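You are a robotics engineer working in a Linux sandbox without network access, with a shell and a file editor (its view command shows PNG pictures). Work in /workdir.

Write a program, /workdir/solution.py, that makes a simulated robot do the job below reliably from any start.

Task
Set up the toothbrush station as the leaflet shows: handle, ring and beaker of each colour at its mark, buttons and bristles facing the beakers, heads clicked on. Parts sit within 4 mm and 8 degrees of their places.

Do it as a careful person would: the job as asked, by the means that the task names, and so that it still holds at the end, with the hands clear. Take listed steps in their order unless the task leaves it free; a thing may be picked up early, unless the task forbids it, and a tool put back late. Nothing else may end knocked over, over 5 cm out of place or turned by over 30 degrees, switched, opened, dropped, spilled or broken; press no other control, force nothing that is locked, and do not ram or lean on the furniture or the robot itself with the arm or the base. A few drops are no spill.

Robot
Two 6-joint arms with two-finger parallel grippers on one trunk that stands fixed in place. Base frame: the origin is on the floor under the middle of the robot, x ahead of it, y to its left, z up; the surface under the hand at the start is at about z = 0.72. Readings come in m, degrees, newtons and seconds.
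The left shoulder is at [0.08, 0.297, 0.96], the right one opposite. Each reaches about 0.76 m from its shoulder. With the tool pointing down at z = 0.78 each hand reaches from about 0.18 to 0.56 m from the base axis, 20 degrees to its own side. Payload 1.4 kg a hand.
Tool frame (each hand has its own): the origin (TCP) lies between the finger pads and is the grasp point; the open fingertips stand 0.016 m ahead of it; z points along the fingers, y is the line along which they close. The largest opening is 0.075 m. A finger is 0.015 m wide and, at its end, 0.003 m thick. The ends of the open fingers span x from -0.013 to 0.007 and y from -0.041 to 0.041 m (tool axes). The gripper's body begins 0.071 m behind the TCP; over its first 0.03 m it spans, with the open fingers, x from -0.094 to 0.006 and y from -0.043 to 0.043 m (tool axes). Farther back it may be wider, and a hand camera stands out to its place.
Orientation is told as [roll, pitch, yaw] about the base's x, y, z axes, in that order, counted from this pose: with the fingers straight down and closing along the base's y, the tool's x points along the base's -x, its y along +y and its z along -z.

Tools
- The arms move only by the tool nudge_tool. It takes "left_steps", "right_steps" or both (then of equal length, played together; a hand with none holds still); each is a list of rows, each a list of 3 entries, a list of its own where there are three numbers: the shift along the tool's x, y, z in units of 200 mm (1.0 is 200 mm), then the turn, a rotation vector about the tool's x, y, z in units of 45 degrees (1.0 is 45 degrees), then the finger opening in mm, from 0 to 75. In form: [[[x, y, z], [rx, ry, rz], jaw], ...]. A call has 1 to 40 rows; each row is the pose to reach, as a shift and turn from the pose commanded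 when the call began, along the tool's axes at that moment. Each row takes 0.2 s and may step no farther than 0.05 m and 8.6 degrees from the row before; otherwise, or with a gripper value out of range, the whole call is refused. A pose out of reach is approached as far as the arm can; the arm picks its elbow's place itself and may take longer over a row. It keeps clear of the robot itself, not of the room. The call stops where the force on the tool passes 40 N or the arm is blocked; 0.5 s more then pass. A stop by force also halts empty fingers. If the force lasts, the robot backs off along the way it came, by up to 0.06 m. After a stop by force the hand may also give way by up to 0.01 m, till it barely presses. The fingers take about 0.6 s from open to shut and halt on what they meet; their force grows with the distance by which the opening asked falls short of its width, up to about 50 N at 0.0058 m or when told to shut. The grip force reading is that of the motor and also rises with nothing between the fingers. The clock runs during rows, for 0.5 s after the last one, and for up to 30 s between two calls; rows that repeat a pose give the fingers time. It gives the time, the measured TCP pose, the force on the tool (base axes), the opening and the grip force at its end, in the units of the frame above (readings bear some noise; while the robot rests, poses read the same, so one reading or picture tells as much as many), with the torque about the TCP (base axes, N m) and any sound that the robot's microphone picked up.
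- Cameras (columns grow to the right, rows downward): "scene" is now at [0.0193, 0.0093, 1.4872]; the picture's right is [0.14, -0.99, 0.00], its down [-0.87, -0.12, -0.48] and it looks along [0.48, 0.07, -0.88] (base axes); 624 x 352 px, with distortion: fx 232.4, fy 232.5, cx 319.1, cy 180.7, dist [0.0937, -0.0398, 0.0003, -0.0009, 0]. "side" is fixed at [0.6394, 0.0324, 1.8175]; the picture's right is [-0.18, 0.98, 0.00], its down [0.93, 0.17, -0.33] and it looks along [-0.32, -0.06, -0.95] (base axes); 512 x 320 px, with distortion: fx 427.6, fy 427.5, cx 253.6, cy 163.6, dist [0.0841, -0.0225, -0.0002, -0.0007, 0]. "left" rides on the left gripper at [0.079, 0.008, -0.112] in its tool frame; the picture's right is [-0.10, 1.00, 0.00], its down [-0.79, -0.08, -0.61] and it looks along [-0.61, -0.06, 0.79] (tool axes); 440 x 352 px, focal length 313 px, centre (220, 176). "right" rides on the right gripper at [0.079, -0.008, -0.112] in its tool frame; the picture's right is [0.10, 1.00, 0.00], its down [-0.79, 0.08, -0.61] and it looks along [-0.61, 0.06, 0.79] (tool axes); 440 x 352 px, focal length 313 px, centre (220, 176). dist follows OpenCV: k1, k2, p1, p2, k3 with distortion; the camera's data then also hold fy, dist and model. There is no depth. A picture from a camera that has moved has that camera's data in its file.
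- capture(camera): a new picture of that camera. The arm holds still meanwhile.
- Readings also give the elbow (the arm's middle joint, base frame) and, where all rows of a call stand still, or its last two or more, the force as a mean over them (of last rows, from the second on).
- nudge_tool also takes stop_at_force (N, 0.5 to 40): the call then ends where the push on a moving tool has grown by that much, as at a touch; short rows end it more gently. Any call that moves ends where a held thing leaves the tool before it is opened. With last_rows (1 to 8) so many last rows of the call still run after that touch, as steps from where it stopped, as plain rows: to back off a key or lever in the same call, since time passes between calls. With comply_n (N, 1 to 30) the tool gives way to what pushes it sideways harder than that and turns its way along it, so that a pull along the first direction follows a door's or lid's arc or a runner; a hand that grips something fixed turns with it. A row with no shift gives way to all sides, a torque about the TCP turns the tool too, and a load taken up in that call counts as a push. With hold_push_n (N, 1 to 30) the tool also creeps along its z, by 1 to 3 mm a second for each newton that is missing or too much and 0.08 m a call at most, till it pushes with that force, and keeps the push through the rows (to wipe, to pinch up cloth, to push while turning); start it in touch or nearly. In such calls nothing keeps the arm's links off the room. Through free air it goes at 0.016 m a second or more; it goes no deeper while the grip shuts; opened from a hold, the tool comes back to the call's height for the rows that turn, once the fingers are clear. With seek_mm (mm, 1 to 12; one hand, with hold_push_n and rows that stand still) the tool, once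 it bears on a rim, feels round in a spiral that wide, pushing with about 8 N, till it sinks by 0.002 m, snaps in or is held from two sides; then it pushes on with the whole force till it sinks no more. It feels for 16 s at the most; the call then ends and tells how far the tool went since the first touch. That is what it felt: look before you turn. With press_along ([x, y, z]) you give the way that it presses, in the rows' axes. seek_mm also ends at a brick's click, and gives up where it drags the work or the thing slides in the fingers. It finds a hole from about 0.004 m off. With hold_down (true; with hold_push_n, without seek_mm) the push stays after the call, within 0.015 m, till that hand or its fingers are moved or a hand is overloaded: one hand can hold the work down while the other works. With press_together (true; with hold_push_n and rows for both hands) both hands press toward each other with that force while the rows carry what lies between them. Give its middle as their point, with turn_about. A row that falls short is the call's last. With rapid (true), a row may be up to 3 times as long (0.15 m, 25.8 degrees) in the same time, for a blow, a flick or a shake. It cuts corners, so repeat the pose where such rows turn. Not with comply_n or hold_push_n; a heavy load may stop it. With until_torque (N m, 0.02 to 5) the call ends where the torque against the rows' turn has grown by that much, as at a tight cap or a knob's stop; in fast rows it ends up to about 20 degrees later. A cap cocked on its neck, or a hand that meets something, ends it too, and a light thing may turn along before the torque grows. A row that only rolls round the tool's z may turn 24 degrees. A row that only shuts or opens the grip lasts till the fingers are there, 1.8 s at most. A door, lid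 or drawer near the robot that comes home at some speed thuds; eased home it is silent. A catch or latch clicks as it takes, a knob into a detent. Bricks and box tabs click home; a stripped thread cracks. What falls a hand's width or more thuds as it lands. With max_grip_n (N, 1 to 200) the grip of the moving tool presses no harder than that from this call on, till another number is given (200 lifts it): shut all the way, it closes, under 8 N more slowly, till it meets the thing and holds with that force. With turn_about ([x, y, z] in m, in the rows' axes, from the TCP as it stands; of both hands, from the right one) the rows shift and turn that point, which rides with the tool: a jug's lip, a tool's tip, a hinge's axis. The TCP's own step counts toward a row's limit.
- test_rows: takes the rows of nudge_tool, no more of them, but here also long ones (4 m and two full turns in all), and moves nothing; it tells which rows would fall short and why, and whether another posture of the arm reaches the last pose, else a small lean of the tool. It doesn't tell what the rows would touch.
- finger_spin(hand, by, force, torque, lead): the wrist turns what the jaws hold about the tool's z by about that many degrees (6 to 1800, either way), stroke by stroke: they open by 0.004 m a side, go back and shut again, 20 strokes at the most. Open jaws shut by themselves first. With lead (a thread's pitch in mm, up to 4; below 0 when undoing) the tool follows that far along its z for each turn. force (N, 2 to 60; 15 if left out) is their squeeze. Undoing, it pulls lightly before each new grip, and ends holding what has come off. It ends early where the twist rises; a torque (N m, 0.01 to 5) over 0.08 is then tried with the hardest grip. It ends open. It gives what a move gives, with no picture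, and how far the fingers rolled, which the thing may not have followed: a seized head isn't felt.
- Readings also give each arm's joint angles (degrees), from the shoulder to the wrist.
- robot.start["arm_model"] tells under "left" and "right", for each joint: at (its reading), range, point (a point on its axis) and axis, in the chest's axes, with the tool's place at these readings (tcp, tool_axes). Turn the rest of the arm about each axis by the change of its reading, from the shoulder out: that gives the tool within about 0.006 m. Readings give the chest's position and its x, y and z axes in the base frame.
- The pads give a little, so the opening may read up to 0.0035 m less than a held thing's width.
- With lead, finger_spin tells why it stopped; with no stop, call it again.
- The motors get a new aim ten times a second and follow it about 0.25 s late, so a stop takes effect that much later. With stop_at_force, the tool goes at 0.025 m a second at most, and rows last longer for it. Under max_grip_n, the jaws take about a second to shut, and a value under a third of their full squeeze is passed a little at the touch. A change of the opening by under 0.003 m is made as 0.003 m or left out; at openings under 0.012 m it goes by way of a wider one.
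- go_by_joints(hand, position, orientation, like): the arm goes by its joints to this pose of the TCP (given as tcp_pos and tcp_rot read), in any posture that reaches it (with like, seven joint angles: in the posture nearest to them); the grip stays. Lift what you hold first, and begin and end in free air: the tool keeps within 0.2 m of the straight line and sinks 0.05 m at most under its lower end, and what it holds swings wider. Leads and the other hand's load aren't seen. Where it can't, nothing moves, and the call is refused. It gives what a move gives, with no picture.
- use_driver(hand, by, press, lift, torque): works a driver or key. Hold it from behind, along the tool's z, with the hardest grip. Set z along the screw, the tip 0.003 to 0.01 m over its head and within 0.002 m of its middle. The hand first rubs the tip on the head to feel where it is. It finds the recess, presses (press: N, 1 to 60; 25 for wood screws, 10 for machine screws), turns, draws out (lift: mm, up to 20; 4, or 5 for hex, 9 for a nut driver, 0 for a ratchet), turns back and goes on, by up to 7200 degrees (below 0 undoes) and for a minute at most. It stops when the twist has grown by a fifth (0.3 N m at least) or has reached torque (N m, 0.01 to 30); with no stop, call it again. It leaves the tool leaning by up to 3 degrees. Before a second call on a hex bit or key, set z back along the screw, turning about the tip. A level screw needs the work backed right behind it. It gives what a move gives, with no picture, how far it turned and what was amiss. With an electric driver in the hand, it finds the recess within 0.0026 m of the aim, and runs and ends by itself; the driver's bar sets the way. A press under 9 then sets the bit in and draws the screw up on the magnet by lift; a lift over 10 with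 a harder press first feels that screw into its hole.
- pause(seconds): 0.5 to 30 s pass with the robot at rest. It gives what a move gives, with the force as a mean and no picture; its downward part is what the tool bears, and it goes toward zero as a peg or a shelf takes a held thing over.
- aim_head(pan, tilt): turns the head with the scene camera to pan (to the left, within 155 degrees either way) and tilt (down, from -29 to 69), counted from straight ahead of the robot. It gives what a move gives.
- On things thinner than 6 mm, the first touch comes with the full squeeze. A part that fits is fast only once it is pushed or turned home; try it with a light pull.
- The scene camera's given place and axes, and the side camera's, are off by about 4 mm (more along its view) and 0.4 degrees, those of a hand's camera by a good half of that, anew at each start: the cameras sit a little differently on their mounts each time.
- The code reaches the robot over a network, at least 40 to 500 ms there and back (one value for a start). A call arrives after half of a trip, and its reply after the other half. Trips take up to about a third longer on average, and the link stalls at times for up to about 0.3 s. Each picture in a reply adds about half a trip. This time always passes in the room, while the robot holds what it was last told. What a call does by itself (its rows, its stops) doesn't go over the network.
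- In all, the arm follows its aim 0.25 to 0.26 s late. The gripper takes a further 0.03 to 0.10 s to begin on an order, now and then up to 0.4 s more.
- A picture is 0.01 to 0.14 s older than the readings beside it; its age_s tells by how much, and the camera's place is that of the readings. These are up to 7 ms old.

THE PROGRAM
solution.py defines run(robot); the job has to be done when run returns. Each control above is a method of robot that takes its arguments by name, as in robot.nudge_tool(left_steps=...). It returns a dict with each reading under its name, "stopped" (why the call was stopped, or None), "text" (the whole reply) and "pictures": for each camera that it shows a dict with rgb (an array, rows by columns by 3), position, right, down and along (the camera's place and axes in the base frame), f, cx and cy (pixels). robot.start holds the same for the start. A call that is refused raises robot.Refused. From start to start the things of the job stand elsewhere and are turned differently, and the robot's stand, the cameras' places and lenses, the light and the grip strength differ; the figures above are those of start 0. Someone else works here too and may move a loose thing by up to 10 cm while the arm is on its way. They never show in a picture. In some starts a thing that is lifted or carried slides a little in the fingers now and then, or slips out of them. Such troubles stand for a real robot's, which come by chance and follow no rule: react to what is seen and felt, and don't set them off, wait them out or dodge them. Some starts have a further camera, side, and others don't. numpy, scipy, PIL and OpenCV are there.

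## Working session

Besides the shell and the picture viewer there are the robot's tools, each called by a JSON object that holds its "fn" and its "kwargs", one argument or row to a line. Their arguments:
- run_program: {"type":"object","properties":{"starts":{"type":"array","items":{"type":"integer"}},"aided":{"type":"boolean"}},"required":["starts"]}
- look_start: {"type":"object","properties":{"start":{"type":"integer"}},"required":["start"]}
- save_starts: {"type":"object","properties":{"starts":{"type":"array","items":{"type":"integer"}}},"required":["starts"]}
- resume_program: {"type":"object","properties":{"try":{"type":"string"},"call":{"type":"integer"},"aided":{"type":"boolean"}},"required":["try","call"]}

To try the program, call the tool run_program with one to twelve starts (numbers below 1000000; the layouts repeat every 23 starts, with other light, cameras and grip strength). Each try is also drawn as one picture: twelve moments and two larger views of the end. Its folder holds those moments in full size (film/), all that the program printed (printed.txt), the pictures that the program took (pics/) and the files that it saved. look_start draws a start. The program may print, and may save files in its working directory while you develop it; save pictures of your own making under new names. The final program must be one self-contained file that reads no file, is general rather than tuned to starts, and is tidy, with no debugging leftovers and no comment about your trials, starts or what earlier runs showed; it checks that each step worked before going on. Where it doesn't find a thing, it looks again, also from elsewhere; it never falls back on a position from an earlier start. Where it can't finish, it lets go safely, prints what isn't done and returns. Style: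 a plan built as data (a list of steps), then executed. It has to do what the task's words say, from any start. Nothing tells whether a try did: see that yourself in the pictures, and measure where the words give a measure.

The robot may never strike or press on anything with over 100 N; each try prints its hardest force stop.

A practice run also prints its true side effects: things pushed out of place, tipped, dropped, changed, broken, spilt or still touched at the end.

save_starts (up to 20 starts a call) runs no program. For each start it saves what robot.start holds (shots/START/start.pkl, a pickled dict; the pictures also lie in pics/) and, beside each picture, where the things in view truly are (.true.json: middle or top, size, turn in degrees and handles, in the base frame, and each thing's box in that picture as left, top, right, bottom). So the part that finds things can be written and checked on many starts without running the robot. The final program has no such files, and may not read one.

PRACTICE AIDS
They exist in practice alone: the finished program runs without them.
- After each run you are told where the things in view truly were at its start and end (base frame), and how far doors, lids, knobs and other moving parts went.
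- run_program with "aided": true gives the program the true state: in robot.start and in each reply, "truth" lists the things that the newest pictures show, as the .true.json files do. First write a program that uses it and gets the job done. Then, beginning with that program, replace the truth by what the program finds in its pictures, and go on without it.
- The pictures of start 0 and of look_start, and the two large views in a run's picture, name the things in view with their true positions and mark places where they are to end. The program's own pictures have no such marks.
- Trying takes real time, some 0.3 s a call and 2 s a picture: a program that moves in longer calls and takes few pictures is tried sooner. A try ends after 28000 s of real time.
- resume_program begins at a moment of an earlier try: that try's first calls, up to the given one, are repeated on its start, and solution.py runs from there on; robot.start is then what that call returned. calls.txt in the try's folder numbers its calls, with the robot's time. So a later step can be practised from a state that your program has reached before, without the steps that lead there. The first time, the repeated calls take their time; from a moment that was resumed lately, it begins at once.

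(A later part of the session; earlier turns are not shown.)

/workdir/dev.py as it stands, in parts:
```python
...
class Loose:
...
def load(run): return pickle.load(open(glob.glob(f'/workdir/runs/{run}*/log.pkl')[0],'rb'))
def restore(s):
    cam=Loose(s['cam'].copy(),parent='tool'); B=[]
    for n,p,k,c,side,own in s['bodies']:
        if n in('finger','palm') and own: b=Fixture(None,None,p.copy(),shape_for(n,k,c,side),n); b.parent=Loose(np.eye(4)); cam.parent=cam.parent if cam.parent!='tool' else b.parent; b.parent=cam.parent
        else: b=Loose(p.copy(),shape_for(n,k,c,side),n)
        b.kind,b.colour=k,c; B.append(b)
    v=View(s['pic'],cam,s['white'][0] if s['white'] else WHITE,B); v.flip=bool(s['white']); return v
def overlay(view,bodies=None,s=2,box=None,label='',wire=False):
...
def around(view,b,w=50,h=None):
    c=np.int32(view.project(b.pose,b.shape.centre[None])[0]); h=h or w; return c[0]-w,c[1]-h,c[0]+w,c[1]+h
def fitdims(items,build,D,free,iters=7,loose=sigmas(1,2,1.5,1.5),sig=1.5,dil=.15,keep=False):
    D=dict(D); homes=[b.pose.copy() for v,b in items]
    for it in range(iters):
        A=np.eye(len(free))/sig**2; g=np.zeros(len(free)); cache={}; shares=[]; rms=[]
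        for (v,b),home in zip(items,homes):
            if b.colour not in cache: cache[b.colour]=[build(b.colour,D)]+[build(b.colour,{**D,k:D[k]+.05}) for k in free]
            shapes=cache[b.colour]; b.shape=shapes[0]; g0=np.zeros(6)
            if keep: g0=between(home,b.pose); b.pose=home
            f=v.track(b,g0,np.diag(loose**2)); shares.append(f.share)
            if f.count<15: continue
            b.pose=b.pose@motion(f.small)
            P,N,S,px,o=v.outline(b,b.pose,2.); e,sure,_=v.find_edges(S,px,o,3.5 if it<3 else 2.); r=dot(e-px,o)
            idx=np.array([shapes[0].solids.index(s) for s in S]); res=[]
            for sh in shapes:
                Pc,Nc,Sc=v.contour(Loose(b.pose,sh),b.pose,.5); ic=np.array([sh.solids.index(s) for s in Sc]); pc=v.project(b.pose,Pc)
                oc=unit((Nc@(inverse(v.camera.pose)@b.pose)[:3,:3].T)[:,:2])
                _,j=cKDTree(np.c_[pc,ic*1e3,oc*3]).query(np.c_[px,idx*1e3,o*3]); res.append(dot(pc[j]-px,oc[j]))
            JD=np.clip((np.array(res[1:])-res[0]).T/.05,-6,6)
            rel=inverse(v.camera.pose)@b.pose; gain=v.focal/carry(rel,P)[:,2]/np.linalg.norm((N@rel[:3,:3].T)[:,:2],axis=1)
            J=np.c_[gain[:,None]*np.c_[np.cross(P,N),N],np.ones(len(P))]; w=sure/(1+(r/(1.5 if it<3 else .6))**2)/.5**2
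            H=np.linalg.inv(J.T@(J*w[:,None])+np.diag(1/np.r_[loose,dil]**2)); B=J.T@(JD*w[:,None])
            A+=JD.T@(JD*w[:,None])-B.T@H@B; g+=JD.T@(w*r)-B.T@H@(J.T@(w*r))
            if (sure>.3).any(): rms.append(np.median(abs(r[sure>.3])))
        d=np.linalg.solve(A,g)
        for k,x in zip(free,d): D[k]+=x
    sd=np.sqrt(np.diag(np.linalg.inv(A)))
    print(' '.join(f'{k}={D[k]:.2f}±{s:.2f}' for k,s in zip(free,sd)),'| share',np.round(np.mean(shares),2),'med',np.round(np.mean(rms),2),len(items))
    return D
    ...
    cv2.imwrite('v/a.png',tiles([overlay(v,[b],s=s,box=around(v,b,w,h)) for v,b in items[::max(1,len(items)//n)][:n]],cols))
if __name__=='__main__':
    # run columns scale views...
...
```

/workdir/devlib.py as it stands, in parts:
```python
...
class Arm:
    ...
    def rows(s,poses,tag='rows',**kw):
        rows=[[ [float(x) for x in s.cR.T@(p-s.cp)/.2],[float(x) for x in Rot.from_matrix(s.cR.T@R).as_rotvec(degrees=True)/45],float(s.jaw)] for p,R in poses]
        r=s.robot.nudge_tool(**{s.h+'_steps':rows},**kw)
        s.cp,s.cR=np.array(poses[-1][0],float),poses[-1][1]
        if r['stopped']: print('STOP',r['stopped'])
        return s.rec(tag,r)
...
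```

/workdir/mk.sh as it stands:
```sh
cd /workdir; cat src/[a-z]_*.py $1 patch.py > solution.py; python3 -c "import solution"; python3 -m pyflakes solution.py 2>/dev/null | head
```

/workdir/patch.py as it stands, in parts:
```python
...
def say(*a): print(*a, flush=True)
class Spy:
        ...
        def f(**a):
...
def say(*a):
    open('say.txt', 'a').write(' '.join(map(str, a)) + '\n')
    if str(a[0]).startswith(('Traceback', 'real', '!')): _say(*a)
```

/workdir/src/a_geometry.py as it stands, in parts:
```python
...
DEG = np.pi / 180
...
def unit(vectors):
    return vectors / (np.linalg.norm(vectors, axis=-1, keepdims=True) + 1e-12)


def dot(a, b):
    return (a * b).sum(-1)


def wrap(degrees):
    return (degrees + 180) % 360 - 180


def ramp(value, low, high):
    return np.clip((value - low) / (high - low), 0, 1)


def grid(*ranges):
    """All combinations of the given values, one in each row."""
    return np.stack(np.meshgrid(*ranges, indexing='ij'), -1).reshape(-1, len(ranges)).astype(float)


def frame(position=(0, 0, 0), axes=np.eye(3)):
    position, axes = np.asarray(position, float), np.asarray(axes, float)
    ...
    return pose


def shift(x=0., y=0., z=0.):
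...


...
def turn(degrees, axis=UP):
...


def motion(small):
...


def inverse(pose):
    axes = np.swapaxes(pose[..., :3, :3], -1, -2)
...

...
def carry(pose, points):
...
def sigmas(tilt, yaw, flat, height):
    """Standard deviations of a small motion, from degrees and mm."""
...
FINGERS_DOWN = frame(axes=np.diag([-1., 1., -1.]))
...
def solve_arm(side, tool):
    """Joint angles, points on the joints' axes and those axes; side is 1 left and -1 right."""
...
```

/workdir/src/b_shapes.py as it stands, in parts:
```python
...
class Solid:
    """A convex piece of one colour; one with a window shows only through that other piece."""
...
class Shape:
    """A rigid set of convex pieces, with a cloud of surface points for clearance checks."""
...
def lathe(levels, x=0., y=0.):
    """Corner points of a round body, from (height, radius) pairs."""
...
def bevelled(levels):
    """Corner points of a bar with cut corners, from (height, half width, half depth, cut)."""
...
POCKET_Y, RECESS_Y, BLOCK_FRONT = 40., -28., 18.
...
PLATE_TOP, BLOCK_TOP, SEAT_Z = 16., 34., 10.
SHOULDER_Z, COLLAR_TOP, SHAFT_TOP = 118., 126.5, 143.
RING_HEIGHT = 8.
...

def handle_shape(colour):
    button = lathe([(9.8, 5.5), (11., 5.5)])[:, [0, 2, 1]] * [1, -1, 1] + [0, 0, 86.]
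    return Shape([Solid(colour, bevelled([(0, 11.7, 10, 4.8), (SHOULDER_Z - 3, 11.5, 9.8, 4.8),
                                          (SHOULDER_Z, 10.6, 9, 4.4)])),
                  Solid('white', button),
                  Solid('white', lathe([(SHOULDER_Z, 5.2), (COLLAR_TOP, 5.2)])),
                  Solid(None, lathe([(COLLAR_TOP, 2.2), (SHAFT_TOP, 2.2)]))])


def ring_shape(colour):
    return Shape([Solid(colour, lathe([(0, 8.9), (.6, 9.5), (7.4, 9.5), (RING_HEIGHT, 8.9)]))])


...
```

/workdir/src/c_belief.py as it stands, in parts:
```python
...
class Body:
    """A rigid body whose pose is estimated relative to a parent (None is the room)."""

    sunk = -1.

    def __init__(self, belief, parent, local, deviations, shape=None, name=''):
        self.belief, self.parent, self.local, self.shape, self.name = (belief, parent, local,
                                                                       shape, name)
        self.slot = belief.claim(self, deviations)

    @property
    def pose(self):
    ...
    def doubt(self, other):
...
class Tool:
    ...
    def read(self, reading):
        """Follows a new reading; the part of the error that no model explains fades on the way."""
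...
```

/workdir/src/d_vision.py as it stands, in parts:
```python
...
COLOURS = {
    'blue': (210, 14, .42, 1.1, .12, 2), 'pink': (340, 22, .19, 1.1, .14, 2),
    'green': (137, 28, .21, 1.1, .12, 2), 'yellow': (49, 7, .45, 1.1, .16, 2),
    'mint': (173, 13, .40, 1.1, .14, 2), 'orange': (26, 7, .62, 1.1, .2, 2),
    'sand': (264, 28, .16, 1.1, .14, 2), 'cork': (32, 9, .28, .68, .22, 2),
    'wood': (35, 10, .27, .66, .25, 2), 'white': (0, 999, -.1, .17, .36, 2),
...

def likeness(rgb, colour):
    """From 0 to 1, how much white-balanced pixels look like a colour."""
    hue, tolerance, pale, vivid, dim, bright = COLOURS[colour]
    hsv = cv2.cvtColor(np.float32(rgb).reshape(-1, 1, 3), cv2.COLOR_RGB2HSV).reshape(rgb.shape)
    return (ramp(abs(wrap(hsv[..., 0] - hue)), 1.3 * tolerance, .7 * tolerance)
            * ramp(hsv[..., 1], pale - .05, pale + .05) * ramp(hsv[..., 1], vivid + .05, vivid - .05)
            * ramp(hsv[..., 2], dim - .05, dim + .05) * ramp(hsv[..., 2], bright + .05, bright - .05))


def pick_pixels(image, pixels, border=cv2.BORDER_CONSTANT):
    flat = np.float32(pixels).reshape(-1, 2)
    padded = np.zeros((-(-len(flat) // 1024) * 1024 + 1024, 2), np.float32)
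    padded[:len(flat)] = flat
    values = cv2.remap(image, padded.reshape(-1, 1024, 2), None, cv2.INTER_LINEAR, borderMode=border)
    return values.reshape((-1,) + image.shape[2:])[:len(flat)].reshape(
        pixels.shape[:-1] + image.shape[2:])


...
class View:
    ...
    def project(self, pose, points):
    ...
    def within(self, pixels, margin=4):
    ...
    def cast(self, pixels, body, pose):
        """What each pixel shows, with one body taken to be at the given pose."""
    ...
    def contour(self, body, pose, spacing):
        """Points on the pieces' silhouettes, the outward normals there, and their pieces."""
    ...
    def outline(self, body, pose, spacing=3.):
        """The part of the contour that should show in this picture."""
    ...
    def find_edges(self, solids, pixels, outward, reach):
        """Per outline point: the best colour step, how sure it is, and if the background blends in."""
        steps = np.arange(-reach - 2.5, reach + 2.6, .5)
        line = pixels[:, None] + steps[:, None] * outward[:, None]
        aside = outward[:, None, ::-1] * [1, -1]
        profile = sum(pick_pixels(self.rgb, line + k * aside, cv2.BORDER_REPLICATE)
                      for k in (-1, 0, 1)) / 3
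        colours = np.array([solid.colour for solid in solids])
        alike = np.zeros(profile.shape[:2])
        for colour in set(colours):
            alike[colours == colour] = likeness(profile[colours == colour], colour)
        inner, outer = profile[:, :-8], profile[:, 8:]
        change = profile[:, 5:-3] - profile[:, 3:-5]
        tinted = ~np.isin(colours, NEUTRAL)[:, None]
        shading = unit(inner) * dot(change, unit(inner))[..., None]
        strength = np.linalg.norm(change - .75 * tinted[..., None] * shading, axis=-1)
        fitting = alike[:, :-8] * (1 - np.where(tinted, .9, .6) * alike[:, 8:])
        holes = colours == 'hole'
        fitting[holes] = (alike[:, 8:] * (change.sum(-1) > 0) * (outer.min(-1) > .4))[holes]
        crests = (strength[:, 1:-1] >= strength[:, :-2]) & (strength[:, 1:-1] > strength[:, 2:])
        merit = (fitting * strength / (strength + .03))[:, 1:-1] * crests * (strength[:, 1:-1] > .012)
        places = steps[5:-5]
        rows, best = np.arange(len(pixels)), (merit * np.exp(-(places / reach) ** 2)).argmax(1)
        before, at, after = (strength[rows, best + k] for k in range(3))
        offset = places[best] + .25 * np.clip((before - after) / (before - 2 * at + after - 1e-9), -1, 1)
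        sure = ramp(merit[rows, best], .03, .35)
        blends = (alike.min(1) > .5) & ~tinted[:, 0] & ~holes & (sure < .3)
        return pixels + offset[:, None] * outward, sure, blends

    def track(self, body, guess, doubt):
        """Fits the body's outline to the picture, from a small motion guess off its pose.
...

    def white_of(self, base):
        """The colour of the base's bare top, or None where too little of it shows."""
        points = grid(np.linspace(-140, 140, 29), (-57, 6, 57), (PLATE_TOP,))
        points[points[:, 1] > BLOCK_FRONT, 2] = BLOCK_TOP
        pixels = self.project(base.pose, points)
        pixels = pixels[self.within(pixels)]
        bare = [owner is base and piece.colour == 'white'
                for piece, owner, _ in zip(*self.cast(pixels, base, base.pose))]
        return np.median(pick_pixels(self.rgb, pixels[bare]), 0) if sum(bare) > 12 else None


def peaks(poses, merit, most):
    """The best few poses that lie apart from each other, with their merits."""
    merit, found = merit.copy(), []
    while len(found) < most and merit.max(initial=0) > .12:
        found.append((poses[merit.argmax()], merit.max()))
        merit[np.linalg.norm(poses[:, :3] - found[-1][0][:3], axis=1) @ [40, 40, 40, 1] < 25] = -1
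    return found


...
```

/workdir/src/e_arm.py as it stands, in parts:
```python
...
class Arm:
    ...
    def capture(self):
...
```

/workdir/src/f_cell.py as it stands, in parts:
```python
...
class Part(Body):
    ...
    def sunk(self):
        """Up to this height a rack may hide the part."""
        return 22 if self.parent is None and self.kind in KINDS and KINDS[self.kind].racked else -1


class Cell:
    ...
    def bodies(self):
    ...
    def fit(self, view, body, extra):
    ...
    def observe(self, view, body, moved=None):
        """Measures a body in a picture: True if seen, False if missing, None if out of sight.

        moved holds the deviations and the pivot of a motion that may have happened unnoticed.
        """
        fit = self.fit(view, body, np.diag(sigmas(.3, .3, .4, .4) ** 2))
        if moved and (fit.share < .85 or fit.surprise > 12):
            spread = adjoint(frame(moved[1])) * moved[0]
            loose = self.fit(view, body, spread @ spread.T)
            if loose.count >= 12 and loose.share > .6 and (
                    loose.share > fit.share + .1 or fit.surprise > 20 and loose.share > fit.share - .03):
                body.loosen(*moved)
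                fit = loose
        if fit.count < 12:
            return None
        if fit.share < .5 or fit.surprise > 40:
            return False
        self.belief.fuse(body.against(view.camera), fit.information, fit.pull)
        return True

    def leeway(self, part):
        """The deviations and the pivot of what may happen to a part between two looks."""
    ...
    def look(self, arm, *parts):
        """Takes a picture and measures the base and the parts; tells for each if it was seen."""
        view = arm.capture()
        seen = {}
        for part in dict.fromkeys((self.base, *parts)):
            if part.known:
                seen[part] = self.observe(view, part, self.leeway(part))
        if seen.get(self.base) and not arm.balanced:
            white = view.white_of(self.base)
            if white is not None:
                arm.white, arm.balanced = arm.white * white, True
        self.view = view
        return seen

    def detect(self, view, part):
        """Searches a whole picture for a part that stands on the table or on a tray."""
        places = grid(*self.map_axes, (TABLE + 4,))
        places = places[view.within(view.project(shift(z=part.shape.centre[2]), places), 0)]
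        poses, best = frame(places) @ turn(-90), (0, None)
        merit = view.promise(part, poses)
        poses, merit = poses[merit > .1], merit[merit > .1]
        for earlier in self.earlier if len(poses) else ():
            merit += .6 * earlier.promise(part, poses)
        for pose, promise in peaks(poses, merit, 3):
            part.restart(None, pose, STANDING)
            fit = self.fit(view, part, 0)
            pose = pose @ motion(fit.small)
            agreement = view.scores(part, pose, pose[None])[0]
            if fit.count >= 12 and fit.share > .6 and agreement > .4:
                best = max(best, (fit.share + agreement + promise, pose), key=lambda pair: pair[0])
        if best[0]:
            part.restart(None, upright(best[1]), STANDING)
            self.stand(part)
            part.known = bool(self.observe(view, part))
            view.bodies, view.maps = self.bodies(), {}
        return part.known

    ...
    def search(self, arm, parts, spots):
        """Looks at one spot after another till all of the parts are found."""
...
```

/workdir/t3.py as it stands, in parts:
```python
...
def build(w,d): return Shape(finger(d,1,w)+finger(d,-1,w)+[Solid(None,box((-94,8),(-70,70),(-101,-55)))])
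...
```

```bash
cd /workdir; grep -h "v1 L\|v2 L" runs/014_start0/say.txt; sed -i 's/    sunk = -1\.$/    sunk = -np.inf/' src/c_belief.py; sed -i 's/KINDS\[self.kind\].racked else -1$/KINDS[self.kind].racked else -np.inf/' src/f_cell.py; sed -i 's/sunk=-1$/sunk=-np.inf/' dev.py; cat > t12.py <<'E'
from dev import *
L=load('015'); ims=[]
v=restore(L['views'][1]); b=v.bodies[0]; D=np.diag(sigmas(3,3,12,12)**2)
g=v.search(b,D); f=v.track(b,g,D); print(g,f.small,f.share); b.pose=b.pose@motion(f.small)
ims.append(overlay(v,[b],s=2)); ims.append(overlay(restore(L['views'][15]),s=2))
cv2.imwrite('v/a.png',tiles(ims,2))
E
python3 t12.py
```

```text
 #6 v1 L: base MISS n802 0.45 x2/n816 0.47 x3 d19.5
 #8 v2 L: base MISS n807 0.44 x2/n816 0.43 x3 d20.2
[ -0.08   0.01   0.03   1.03  -6.38 -10.52] [ -0.05  -0.     0.01   1.09 -11.8   -4.04] 0.7713936430317848
```

View /workdir/v/a.png

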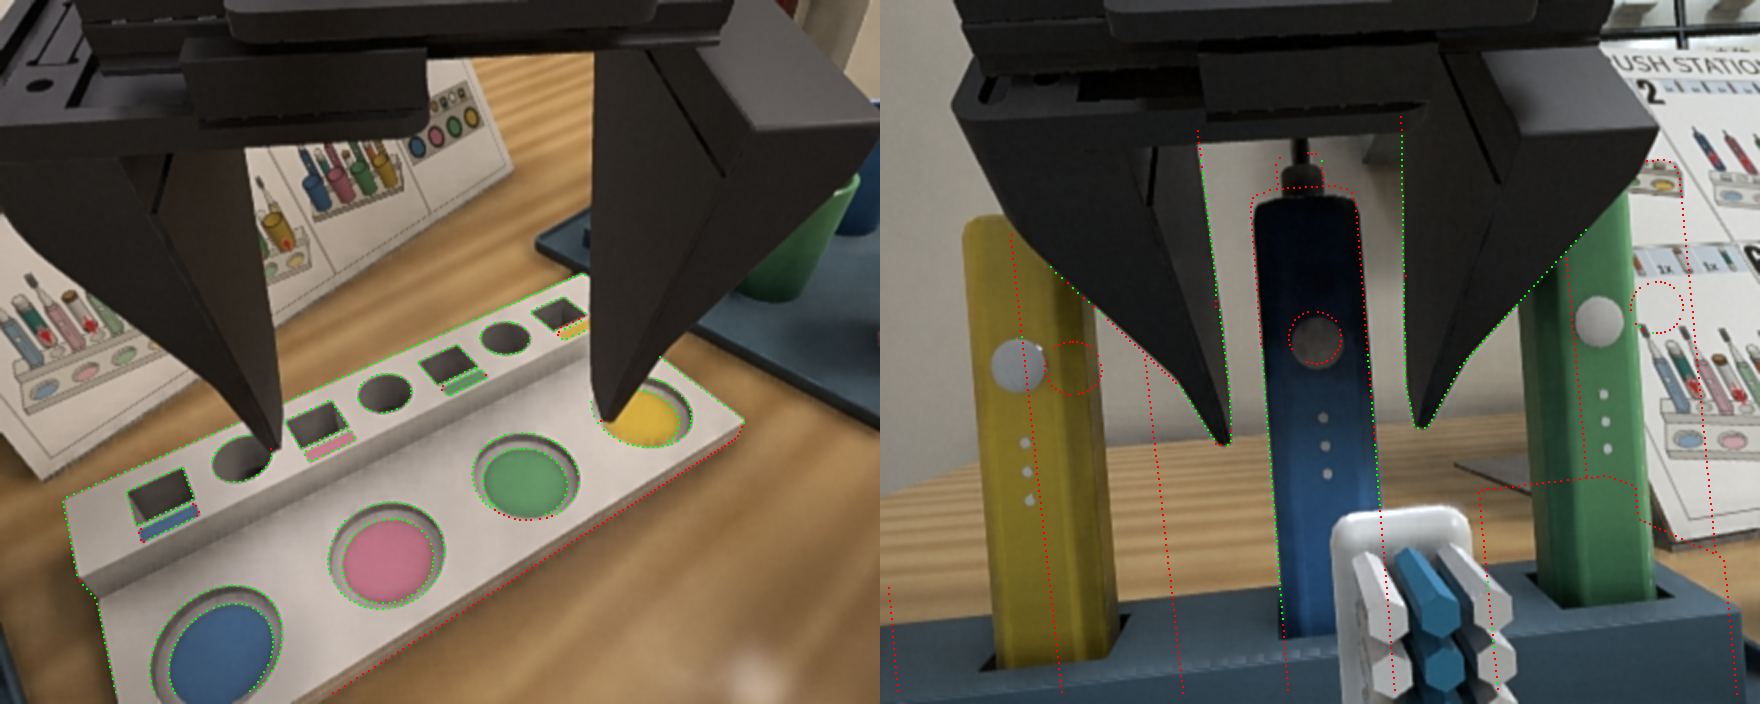

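```bash
cd /workdir; python3 - <<'E'
p='src/d_vision.py'; s=open(p).read()
i=s.index("def likeness"); j=s.index("def pick_pixels")
s=s[:i]+'''def likeness(rgb, colour, shade=1.):
    """From 0 to 1, how much white-balanced pixels look like a colour; shade lets darker ones pass."""
    hue, tolerance, pale, vivid, dim, bright = COLOURS[colour]
    hsv = cv2.cvtColor(np.float32(rgb).reshape(-1, 1, 3), cv2.COLOR_RGB2HSV).reshape(rgb.shape)
    tolerance = tolerance * (1 + 1.5 * ramp(hsv[..., 2], .25, .05))
    return (ramp(abs(wrap(hsv[..., 0] - hue)), 1.3 * tolerance, .7 * tolerance)
            * ramp(hsv[..., 1], pale - .05, pale + .05) * ramp(hsv[..., 1], vivid + .05, vivid - .05)
            * ramp(hsv[..., 2] / shade, dim - .05, dim + .05) * ramp(hsv[..., 2], bright + .05, bright - .05))


'''+s[j:]
s=s.replace("likeness(profile[colours == colour], colour)","likeness(profile[colours == colour], colour, .4)")
i=s.index("    def white_of"); j=s.index("def peaks")
s=s[:i]+'''    def balance(self, base, pose):
        """Makes the bare top of the base white; gives the factor, or None if too little shows."""
        points = grid(np.linspace(-140, 140, 29), (-57, 4, 10, 56), (PLATE_TOP,))
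        points[points[:, 1] > BLOCK_FRONT, 2] = BLOCK_TOP
        pixels = self.project(pose, points)
        pixels = pixels[self.within(pixels)]
        bare = [owner is base and piece.colour == 'white'
                for piece, owner, _ in zip(*self.cast(pixels, base, pose))]
        if sum(bare) < 15:
            return None
        colours = pick_pixels(self.rgb, pixels[bare])
        white = np.median(colours[colours.min(1) >= np.median(colours.min(1))], 0)
        self.rgb, self.maps = self.rgb / white, {}
        return white


'''+s[j:]
open(p,'w').write(s)
p='src/f_cell.py'; s=open(p).read()
i=s.index("        view = arm.capture()\n        seen = {}"); j=s.index("    def detect(")
s=s[:i]+'''        self.view = view = arm.capture()
        if self.base.known and not arm.balanced:
            pose = self.base.pose @ motion(view.search(self.base, self.base.doubt(view.camera)))
            white = view.balance(self.base, pose)
            if white is not None:
                arm.white = arm.white * white
        seen = {part: self.observe(view, part, self.leeway(part))
                for part in dict.fromkeys((self.base, *parts)) if part.known}
        arm.balanced |= bool(seen.get(self.base))
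        return seen

'''+s[j:]
s=s.replace('''            white = view.white_of(self.base)
            view.rgb /= np.float32(1 if white is None else white)
''','''            view.balance(self.base, self.base.pose)
''').replace("loose.share > .6 and (","loose.share > .7 and (").replace("if fit.share < .5 or","if fit.share < .62 or")
open(p,'w').write(s)
E
sh mk.sh exp3.py; cat > s.sh <<'E'
sed 's/  */ /g' /workdir/runs/$1*/say.txt | grep -v "^ File\|~~" | cut -c1-${2:-200}
E
```

```text
(no output)
```

{"fn": "run_program", "kwargs": {
  "starts": [0],
  "aided": true
}}

```text
start 0: the program ran to its end; ended at 173 s after 75 calls; force stops 0; side effects: station handle blue is still touched; picture: runs/016_start0/film.png
truly, at the start (base frame, m): toothbrush station base middle [0.414, 0.006, 0.737], turned -100.0 degrees; blue brush handle middle [0.47, 0.284, 0.796], turned -90.0 degrees; blue marker ring middle [0.336, 0.312, 0.729], turned 57.0 degrees; pink brush handle middle [0.47, 0.408, 0.796], turned -90.0 degrees; pink marker ring middle [0.29, 0.222, 0.729], turned -90.0 degrees; green brush handle middle [0.47, 0.222, 0.796], turned -90.0 degrees; green marker ring middle [0.309, 0.471, 0.724], turned -50.0 degrees; yellow brush handle middle [0.47, 0.346, 0.796], turned -90.0 degrees; yellow marker ring middle [0.325, 0.268, 0.729], turned 18.0 degrees; blue rinsing beaker middle [0.385, -0.37, 0.764], turned -90.0 degrees; pink rinsing beaker middle [0.29, -0.26, 0.764], turned -90.0 degrees; green rinsing beaker middle [0.385, -0.26, 0.764], turned -90.0 degrees; yellow rinsing beaker middle [0.29, -0.37, 0.764], turned -90.0 degrees; mint toothpaste dispenser middle [0.478, -0.39, 0.779], turned -90.0 degrees; sand timer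 middle [0.429, -0.201, 0.766], turned -154.0 degrees; orange toothpaste dispenser middle [0.478, -0.24, 0.779], turned -90.0 degrees
truly, at the end (base frame, m): toothbrush station base middle [0.414, 0.006, 0.737], turned -100.0 degrees; blue brush handle middle [0.473, 0.106, 0.825], turned -101.0 degrees; blue marker ring middle [0.336, 0.312, 0.729], turned 57.0 degrees; pink brush handle middle [0.47, 0.408, 0.796], turned -90.0 degrees; pink marker ring middle [0.29, 0.222, 0.729], turned -90.0 degrees; green brush handle middle [0.47, 0.222, 0.796], turned -90.0 degrees; green marker ring middle [0.309, 0.471, 0.724], turned -50.0 degrees; yellow brush handle middle [0.47, 0.346, 0.796], turned -90.0 degrees; yellow marker ring middle [0.325, 0.268, 0.729], turned 18.0 degrees; blue rinsing beaker middle [0.385, -0.37, 0.764], turned -90.0 degrees; pink rinsing beaker middle [0.29, -0.26, 0.764], turned -90.0 degrees; green rinsing beaker middle [0.385, -0.26, 0.764], turned -90.0 degrees; yellow rinsing beaker middle [0.29, -0.37, 0.764], turned -90.0 degrees; mint toothpaste dispenser middle [0.478, -0.39, 0.779], turned -90.0 degrees; sand timer middle [0.429, -0.201, 0.766], turned -154.0 degrees; orange toothpaste dispenser middle [0.478, -0.24, 0.779], turned -90.0 degrees
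Traceback (most recent call last):
  File "solution.py", line 1513, in run
    try: _run(robot)
         ~~~~^^^^^^^
  File "solution.py", line 1452, in run
    place(cell, arm, part, grasp)
    ~~~~~^^^^^^^^^^^^^^^^^^^^^^^^
  File "solution.py", line 1412, in place
    raise Trouble(f'the {part.name} does not go in')
<run_path>.Trouble: the blue handle does not go in

real 172s cpu 7s
```

```bash
cd /workdir; sh s.sh 016 | grep -v " R: base.*disp\|found.*\(disp\|beaker\|timer\)"
```

```text
overview True [419.2 11.7 720. ] -100 err [5.2 5.7 0. ]
 #6 v1 L: base n809 0.92 x2 d12.7
 + finger n101 0.97 x1 d1.6; finger n102 0.96 x2 d0.9
 #8 v2 L: base n837 0.93 x1 d0.7
 + finger n100 0.98 x1 d0.1; finger n101 0.96 x0 d0.2
 #11 v3 R: base n775 0.91 x1 d9.6
 + finger n102 0.96 x1 d1.3; finger n103 0.99 x1 d0.2
 #13 v4 R: base n844 0.90 x0 d0.7
 + finger n103 0.98 x0 d0.1; finger n103 0.97 x1 d0.2
 #16 v5 L: base MISS n198 0.49 x7/n194 0.52 x4 d11.0
 found blue handle [476.7 285.1 724.2] -91 err [ 6.7 1.1 -0.8]
 found pink handle [474.7 408.2 726.6] -90 err [4.7 0.2 1.6]
 found green handle [474.3 224.8 725.4] -91 err [4.3 2.8 0.4]
 found yellow handle [477. 346.7 723.9] -92 err [ 7. 0.7 -1.1]
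 found blue head [383.2 348.4 723.8] -88 
 found pink head [381.7 224.6 724.6] -89 
 found green head [382.5 286.4 724.3] -90 
 #18 v6 L: base n238 0.93 x2 d4.3; blue handle n63 0.94 x0 d0.7; green handle n66 0.92 x1 d1.0; yellow handle n64 0.88 x0 d0.2; blue head n38 0.92 x2 d1.1; pink head n39 0.95 x0 d0.6; green head n38 0
 found blue ring [344.6 314.2 723.7] -90 err [ 8.6 2.2 -1.3]
 found pink ring [297.7 224.1 723.8] -97 err [ 7.7 2.1 -1.2]
 found green ring [316.9 472.5 722.8] -87 err [7.9 1.5 2.8]
 found yellow ring [333.8 270.2 723.7] -97 err [ 8.8 2.2 -1.3]
 found yellow head [384.2 410.5 724.2] -92 
True []
 #21 v7 R: base n156 0.92 x1 d5.6
 #25 v9 R: mint dispenser n42 0.98 x0 d0.6; orange dispenser n63 0.95 x0 d0.3
 #27 v10 R: mint dispenser n64 0.89 x1 d1.2; orange dispenser n72 0.89 x1 d0.9; sand timer n16 0.94 x0 d0.1; blue beaker n81 1.00 x1 d0.5; pink beaker n23 1.00 x1 d0.4; green beaker n93 0.85 x1/n93 0.
True []
== blue handle
 #30 v11 L: base n50 0.20 x0/n28 0.73 x20 d36.1; blue handle n153 0.78 x9/n148 0.77 x2 d6.0
 #33 v12 L: blue handle n198 0.65 x3/n194 0.64 x0 d1.7
 grasp 72 34 90.0 0.0 width 23.400000000000002 23.149399999823146
 #39 v13 L: base n271 0.11 x28/n363 0.99 x22 d38.7; blue handle MISS n229 0.58 x9/n208 0.47 x9 d21.5
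 #42 v14 R: base n636 0.99 x3 d3.1; blue handle n54 0.85 x5 d4.2
 #43 v15 L: base n325 0.99 x1 d0.4; blue handle MISS n240 0.38 x12/n162 0.40 x6 d12.3
 hover [-4.9 -0.8 26.3] doubt [0.4 1.3 2.9 1.6 0.5 0.6]
 #45 v16 R: base n638 0.99 x0 d0.1; blue handle n55 0.84 x1/n54 0.87 x0 d1.6
 hover [-1.7 -0.9 27.5] rot [-0.2 0.2 0.1]
 peck [0 0] [ 0.4 0.2 26.7] -> [ 0.1 5. 23.4] [ 2.6 -1.5 0.5]
 peck [0.8 0. ] [ 0.5 -0.5 24.4] -> [ 1. 1.6 22.8] [-0.8 0.3 0.6]
 peck [-0.6 0.5] [-0.6 0.7 27.4] -> [-0.4 4.3 23.1] [-0.1 -0.5 0.7]
 peck [ 0.2 -0.8] [-0. -1.6 27.5] -> [ 2.9 1.4 22.4] [-4. 1.6 3. ]
 peck [0.2 0.8] [ 0.5 0.3 25.5] -> [ 0.7 4.7 23.3] [-0.5 -0.4 1.1]
 peck [-0.6 -0.5] [-1. -0.1 26.8] -> [-0.9 1.7 22.7] [-2.4 0.6 2.3]
 peck [1.6 0. ] [ 1.8 0.7 26.5] -> [ 1.8 1.6 22.7] [-2.7 0.1 0.6]
 peck [0.3 1.6] [ 1.1 2.1 27.3] -> [ 2.1 4.4 22.9] [-4.4 2.1 2.2]
 peck [-1.5 0.5] [-1.7 0.9 26.6] -> [-0.6 1.4 22.6] [-1.2 0.1 0.4]
 peck [-0.8 -1.4] [-1.1 -1.7 26.5] -> [ 0.7 1.2 22.8] [ 0.2 -0.4 0.7]
 peck [ 1.2 -1. ] [ 1.4 -0.3 26.9] -> [ 2.3 1.6 22.6] [-0.1 0.8 2. ]
 peck [1.2 1. ] [ 1.4 0.2 27. ] -> [ 3.1 4.7 23.3] [ 2.7 -1.2 0.8]
 peck [-0.8 1.4] [-0.9 1.1 25.6] -> [ 0.7 5.6 23.2] [-0.3 0.4 1.2]
 peck [-1.5 -0.5] [-1.6 -0.5 26.3] -> [-2.7 0.3 20.4] [-0.5 -0.3 0.5]
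 peck [ 0.3 -1.6] [ 0.1 -1.9 26.1] -> [ 1.1 1.9 22.5] [-1.9 0.2 0.3]
Traceback (most recent call last):
<run_path>.Trouble: the blue handle does not go in

real 172s cpu 7s
```

```bash
cd /workdir; rm -f v/a.png; python3 - <<'E'
from dev import *
L=load('016'); ims=[]
for k in (15,16):
    v=restore(L['views'][k]); ims.append(overlay(v,[b for b in v.bodies if b.name in('blue handle','base','finger')],s=2,wire=True))
cv2.imwrite('v/a.png',tiles(ims,2))
E
```

```text
(no output)
```

View /workdir/v/a.png

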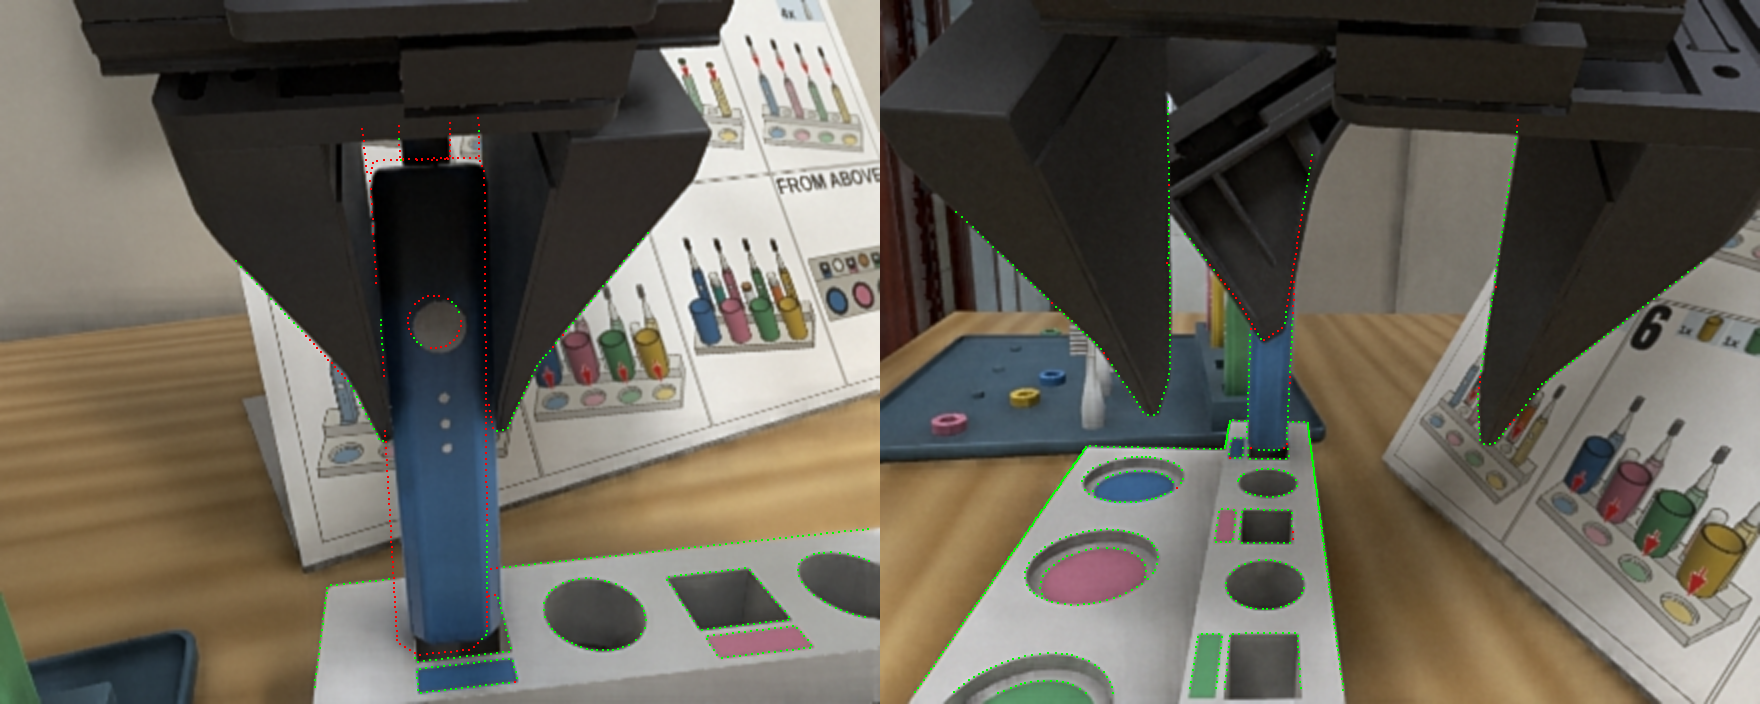

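```bash
cd /workdir; python3 - <<'E'
p='src/d_vision.py'; s=open(p).read()
s=s.replace('''        inner, outer = profile[:, :-8], profile[:, 8:]
''','''        gloom = ramp(profile.max(-1), .15, .08) * (colours != 'hole')[:, None]
        alike = np.maximum(alike, .7 * gloom)
        inner, outer = profile[:, :-8], profile[:, 8:]
''').replace("blends = (alike.min(1) > .5) & ~tinted[:, 0] & ~holes & (sure < .3)","blends = ((alike.min(1) > .5) & ~tinted[:, 0] & ~holes | (gloom[:, :4].mean(1) > .2)) & (sure < .3)")
open(p,'w').write(s)
E
cat >> dev.py <<'E'
E
cat > joint.py <<'E'
from dev import *
from scipy.optimize import least_squares
def bundle(groups,build,D,free,prior={},iters=5,camsig=sigmas(.08,.08,.25,.25),objsig=sigmas(3,5,5,5),verbose=True):
    """groups: lists of (view, body) that share one object pose relative to the room. Per-view slack is small."""
    D=dict(D); nf=len(free); D0=dict(D); state=[np.zeros(6) for g in groups]; homes=[[b.pose.copy() for v,b in g] for g in groups]
    for it in range(iters):
        A=np.diag([1/prior.get(k,1.5)**2 for k in free]); gv=A@np.array([D0[k]-D[k] for k in free]); back=[]; shares=[]; cache={}
        for g,st,hm in zip(groups,state,homes):
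            N6=np.zeros((6+nf,6+nf)); r6=np.zeros(6+nf); N6[:6,:6]=np.diag(1/objsig**2); r6[:6]=-st/objsig**2
            for (v,b),home in zip(g,hm):
                if b.colour not in cache: cache[b.colour]=[build(b.colour,D)]+[build(b.colour,{**D,k:D[k]+.05}) for k in free]
                shapes=cache[b.colour]; b.shape=shapes[0]; b.pose=home@motion(st)
                P,N,S,px,o=v.outline(b,b.pose,2.)
                if len(P)<10: continue
                reach=[7,5,3.5,2.5,2][min(4,it*5//iters)]
                e,sure,_=v.find_edges(S,px,o,reach); r=dot(e-px,o); idx=np.array([shapes[0].solids.index(s) for s in S]); res=[]
                for sh in shapes:
                    Pc,Nc,Sc=v.contour(Loose(b.pose,sh),b.pose,.5); ic=np.array([sh.solids.index(s) for s in Sc]); pc=v.project(b.pose,Pc)
                    oc=unit((Nc@(inverse(v.camera.pose)@b.pose)[:3,:3].T)[:,:2])
                    _,j=cKDTree(np.c_[pc,ic*1e3,oc*3]).query(np.c_[px,idx*1e3,o*3]); res.append(dot(pc[j]-px,oc[j]))
                JD=np.clip((np.array(res[1:])-res[0]).T/.05,-6,6)
                rel=inverse(v.camera.pose)@b.pose; gain=v.focal/carry(rel,P)[:,2]/np.linalg.norm((N@rel[:3,:3].T)[:,:2],axis=1)
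                J6=gain[:,None]*np.c_[np.cross(P,N),N]; J=np.c_[J6,JD]; Jn=np.c_[J6,np.ones(len(P))]; w=sure/(1+(r/(reach/2.5))**2)/.5**2
                H=np.linalg.inv(Jn.T@(Jn*w[:,None])+np.diag(1/np.r_[camsig,.15]**2)); B=Jn.T@(J*w[:,None])
                N6+=J.T@(J*w[:,None])-B.T@H@B; r6+=J.T@(w*r)-B.T@H@(Jn.T@(w*r)); shares.append(np.mean((sure>.3)&(abs(r)<1)))
            K=np.linalg.inv(N6[:6,:6]); A+=N6[6:,6:]-N6[6:,:6]@K@N6[:6,6:]; gv+=r6[6:]-N6[6:,:6]@K@r6[:6]; back.append((K,N6[:6,6:],r6[:6]))
        d=np.linalg.solve(A,gv)
        for st,(K,C,r) in zip(state,back): st+=K@(r-C@d)
        for k,x in zip(free,d): D[k]+=x
    sd=np.sqrt(np.diag(np.linalg.inv(A)))
    print(' '.join(f'{k}={D[k]:.2f}±{s:.2f}' for k,s in zip(free,sd)),'| share',np.round(np.mean(shares),2),len(shares))
    if verbose: print(np.array(state)/sigmas(1,1,1,1))
    return D
def H(c,d):
    button=lathe([(d['b']-.2,d['br']),(d['b']+1,d['br'])])[:,[0,2,1]]*[1,-1,1]+[0,0,d['bz']]; z=d['z']
    return Shape([Solid(c,bevelled([(0,d['a']-d['f'],d['b']-d['f'],d['c']-d['f']/2),(1.5,d['a'],d['b'],d['c']),(z-2,d['a2'],d['b']+d['a2']-d['a'],d['c']),(z,d['a2']-d['t'],d['b']+d['a2']-d['a']-d['t'],d['c']-.5)])),Solid('white',button),Solid('white',lathe([(z,d['cr']),(d['ct'],d['cr'])])),Solid(None,lathe([(d['ct'],2.2),(143,2.2)]))])
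def regrip(L,ks,name,ref):
    # the part keeps one pose relative to the carrier's palm; each view is first aligned on the base
    out=[]
    for k in ks:
        v=restore(L['views'][k]); b=[x for x in v.bodies if x.name==name][0]; out.append((v,b))
    return out
if __name__=='__main__':
    L=load('016'); g=regrip(L,(14,15),'blue handle',0); g[0][1].pose=g[1][1].pose=g[1][1].pose@shift(0,0,72)@turn(-2,(0,1,0))@shift(0,0,-71); g[0][1].pose=g[0][1].pose.copy()
    D=bundle([g],H,dict(a=11.8,a2=11.6,b=10,c=4.8,f=.8,t=.9,z=117,br=5.5,bz=85,cr=5.2,ct=126),['a','a2','b','c','f','t','z','br','bz','cr'],iters=10)
    cv2.imwrite('v/a.png',tiles([overlay(v,[b],s=3,box=around(v,b,60,135)) for v,b in g],2))
E
rm v/a.png; python3 joint.py
```

```text
a=11.85±0.08 a2=11.93±0.06 b=9.58±0.15 c=4.98±0.32 f=1.28±0.63 t=1.57±0.20 z=115.45±0.37 br=5.52±0.05 bz=83.57±0.36 cr=7.13±0.09 | share 0.8 2
[[-0.2   0.29 -1.07  1.16 -0.3   0.21]]
```

```bash
cd /workdir; python3 - <<'E'
s=open('src/b_shapes.py').read()
i=s.index("def handle_shape"); j=s.index("def ring_shape")
s=s[:i]+'''def handle_shape(colour):
    button = lathe([(9.5, 5.5), (10.7, 5.5)])[:, [0, 2, 1]] * [1, -1, 1] + [0, 0, 83.6]
    return Shape([Solid(colour, bevelled([(0, 10.8, 8.6, 4.4), (1.5, 11.9, 9.7, 5),
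                                          (SHOULDER_Z - 2, 11.9, 9.7, 5), (SHOULDER_Z, 10.5, 8.3, 4.5)])),
                  Solid('white', button),
                  Solid('white', lathe([(SHOULDER_Z, 5.4), (COLLAR_TOP, 5.4)])),
                  Solid(None, lathe([(COLLAR_TOP, 2.2), (SHAFT_TOP, 2.2)]))])


'''+s[j:]
open('src/b_shapes.py','w').write(s.replace("118., 126.5, 143.","115.5, 124.5, 143."))
E
cat > t13.py <<'E'
from dev import *
L=load(sys.argv[1]); C=L['calls']; rows=[]
for (n,k,a,r,_),(_,_,_,_,cmd) in zip(C[:-1],C[1:]):
    if n<int(sys.argv[2]): continue
    rd=frame(np.array(r['left_tcp_pos'])*1e3,Rotation.from_euler('xyz',r['left_tcp_rot'],degrees=True).as_matrix())@FINGERS_DOWN
    q,P,A=solve_arm(1,rd); qc=solve_arm(1,cmd[0])[0]
    F=np.array(r.get('left_mean force') or r['left_contact_force']); T=np.array(r['left_torque'])
    tau=dot(A,T+np.cross((rd[:3,3]-P)/1e3,F)); rows.append(np.r_[qc-q,tau])
R=np.array(rows); print(len(R)); print(R[:8])
for j in range(6):
    k,c=np.polyfit(R[:,j],R[:,6+j],1); print(j,'k Nm/rad',round(-k/DEG,1),'corr',np.corrcoef(R[:,j],R[:,6+j])[0,1].round(2),'sd dq',R[:,j].std().round(2))
E
python3 t13.py 016 44
```

```text
30
[[-0.01 -0.21 -0.19 -0.63  0.05  0.08  0.07 -0.18 -0.04  0.02  0.   -0.01]
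 [-0.16 -0.28 -0.09 -0.59 -0.16 -0.02  0.09  0.32  0.39  0.2  -0.06 -0.01]
 [ 0.02  0.3   0.4  -0.8  -0.13  0.09  0.15 -0.5  -1.11 -0.59 -0.05  0.01]
 [-0.01 -0.57 -0.1  -0.51  0.12  0.08 -0.2   0.16  0.06  0.    0.03  0.  ]
 [ 0.06  0.2   0.24 -1.21  0.24  0.2   0.03 -0.11  0.16  0.17  0.04 -0.04]
 [-0.04 -0.37 -0.21 -0.44  0.08  0.17 -0.02  0.66  0.31  0.03  0.02 -0.  ]
 [ 0.05  0.32 -0.1  -0.35  0.08  0.33  0.18 -0.3  -0.24 -0.07 -0.05  0.05]
 [ 0.06 -0.27 -0.13 -0.82  0.3   0.26 -0.34  0.6   0.96  0.51  0.16 -0.06]]
0 k Nm/rad -1.6 corr 0.01 sd dq 0.07
1 k Nm/rad 53.2 corr -0.74 sd dq 0.32
2 k Nm/rad 27.1 corr -0.23 sd dq 0.24
3 k Nm/rad 24.2 corr -0.37 sd dq 0.29
4 k Nm/rad -14.0 corr 0.39 sd dq 0.13
5 k Nm/rad -0.3 corr 0.02 sd dq 0.12
```

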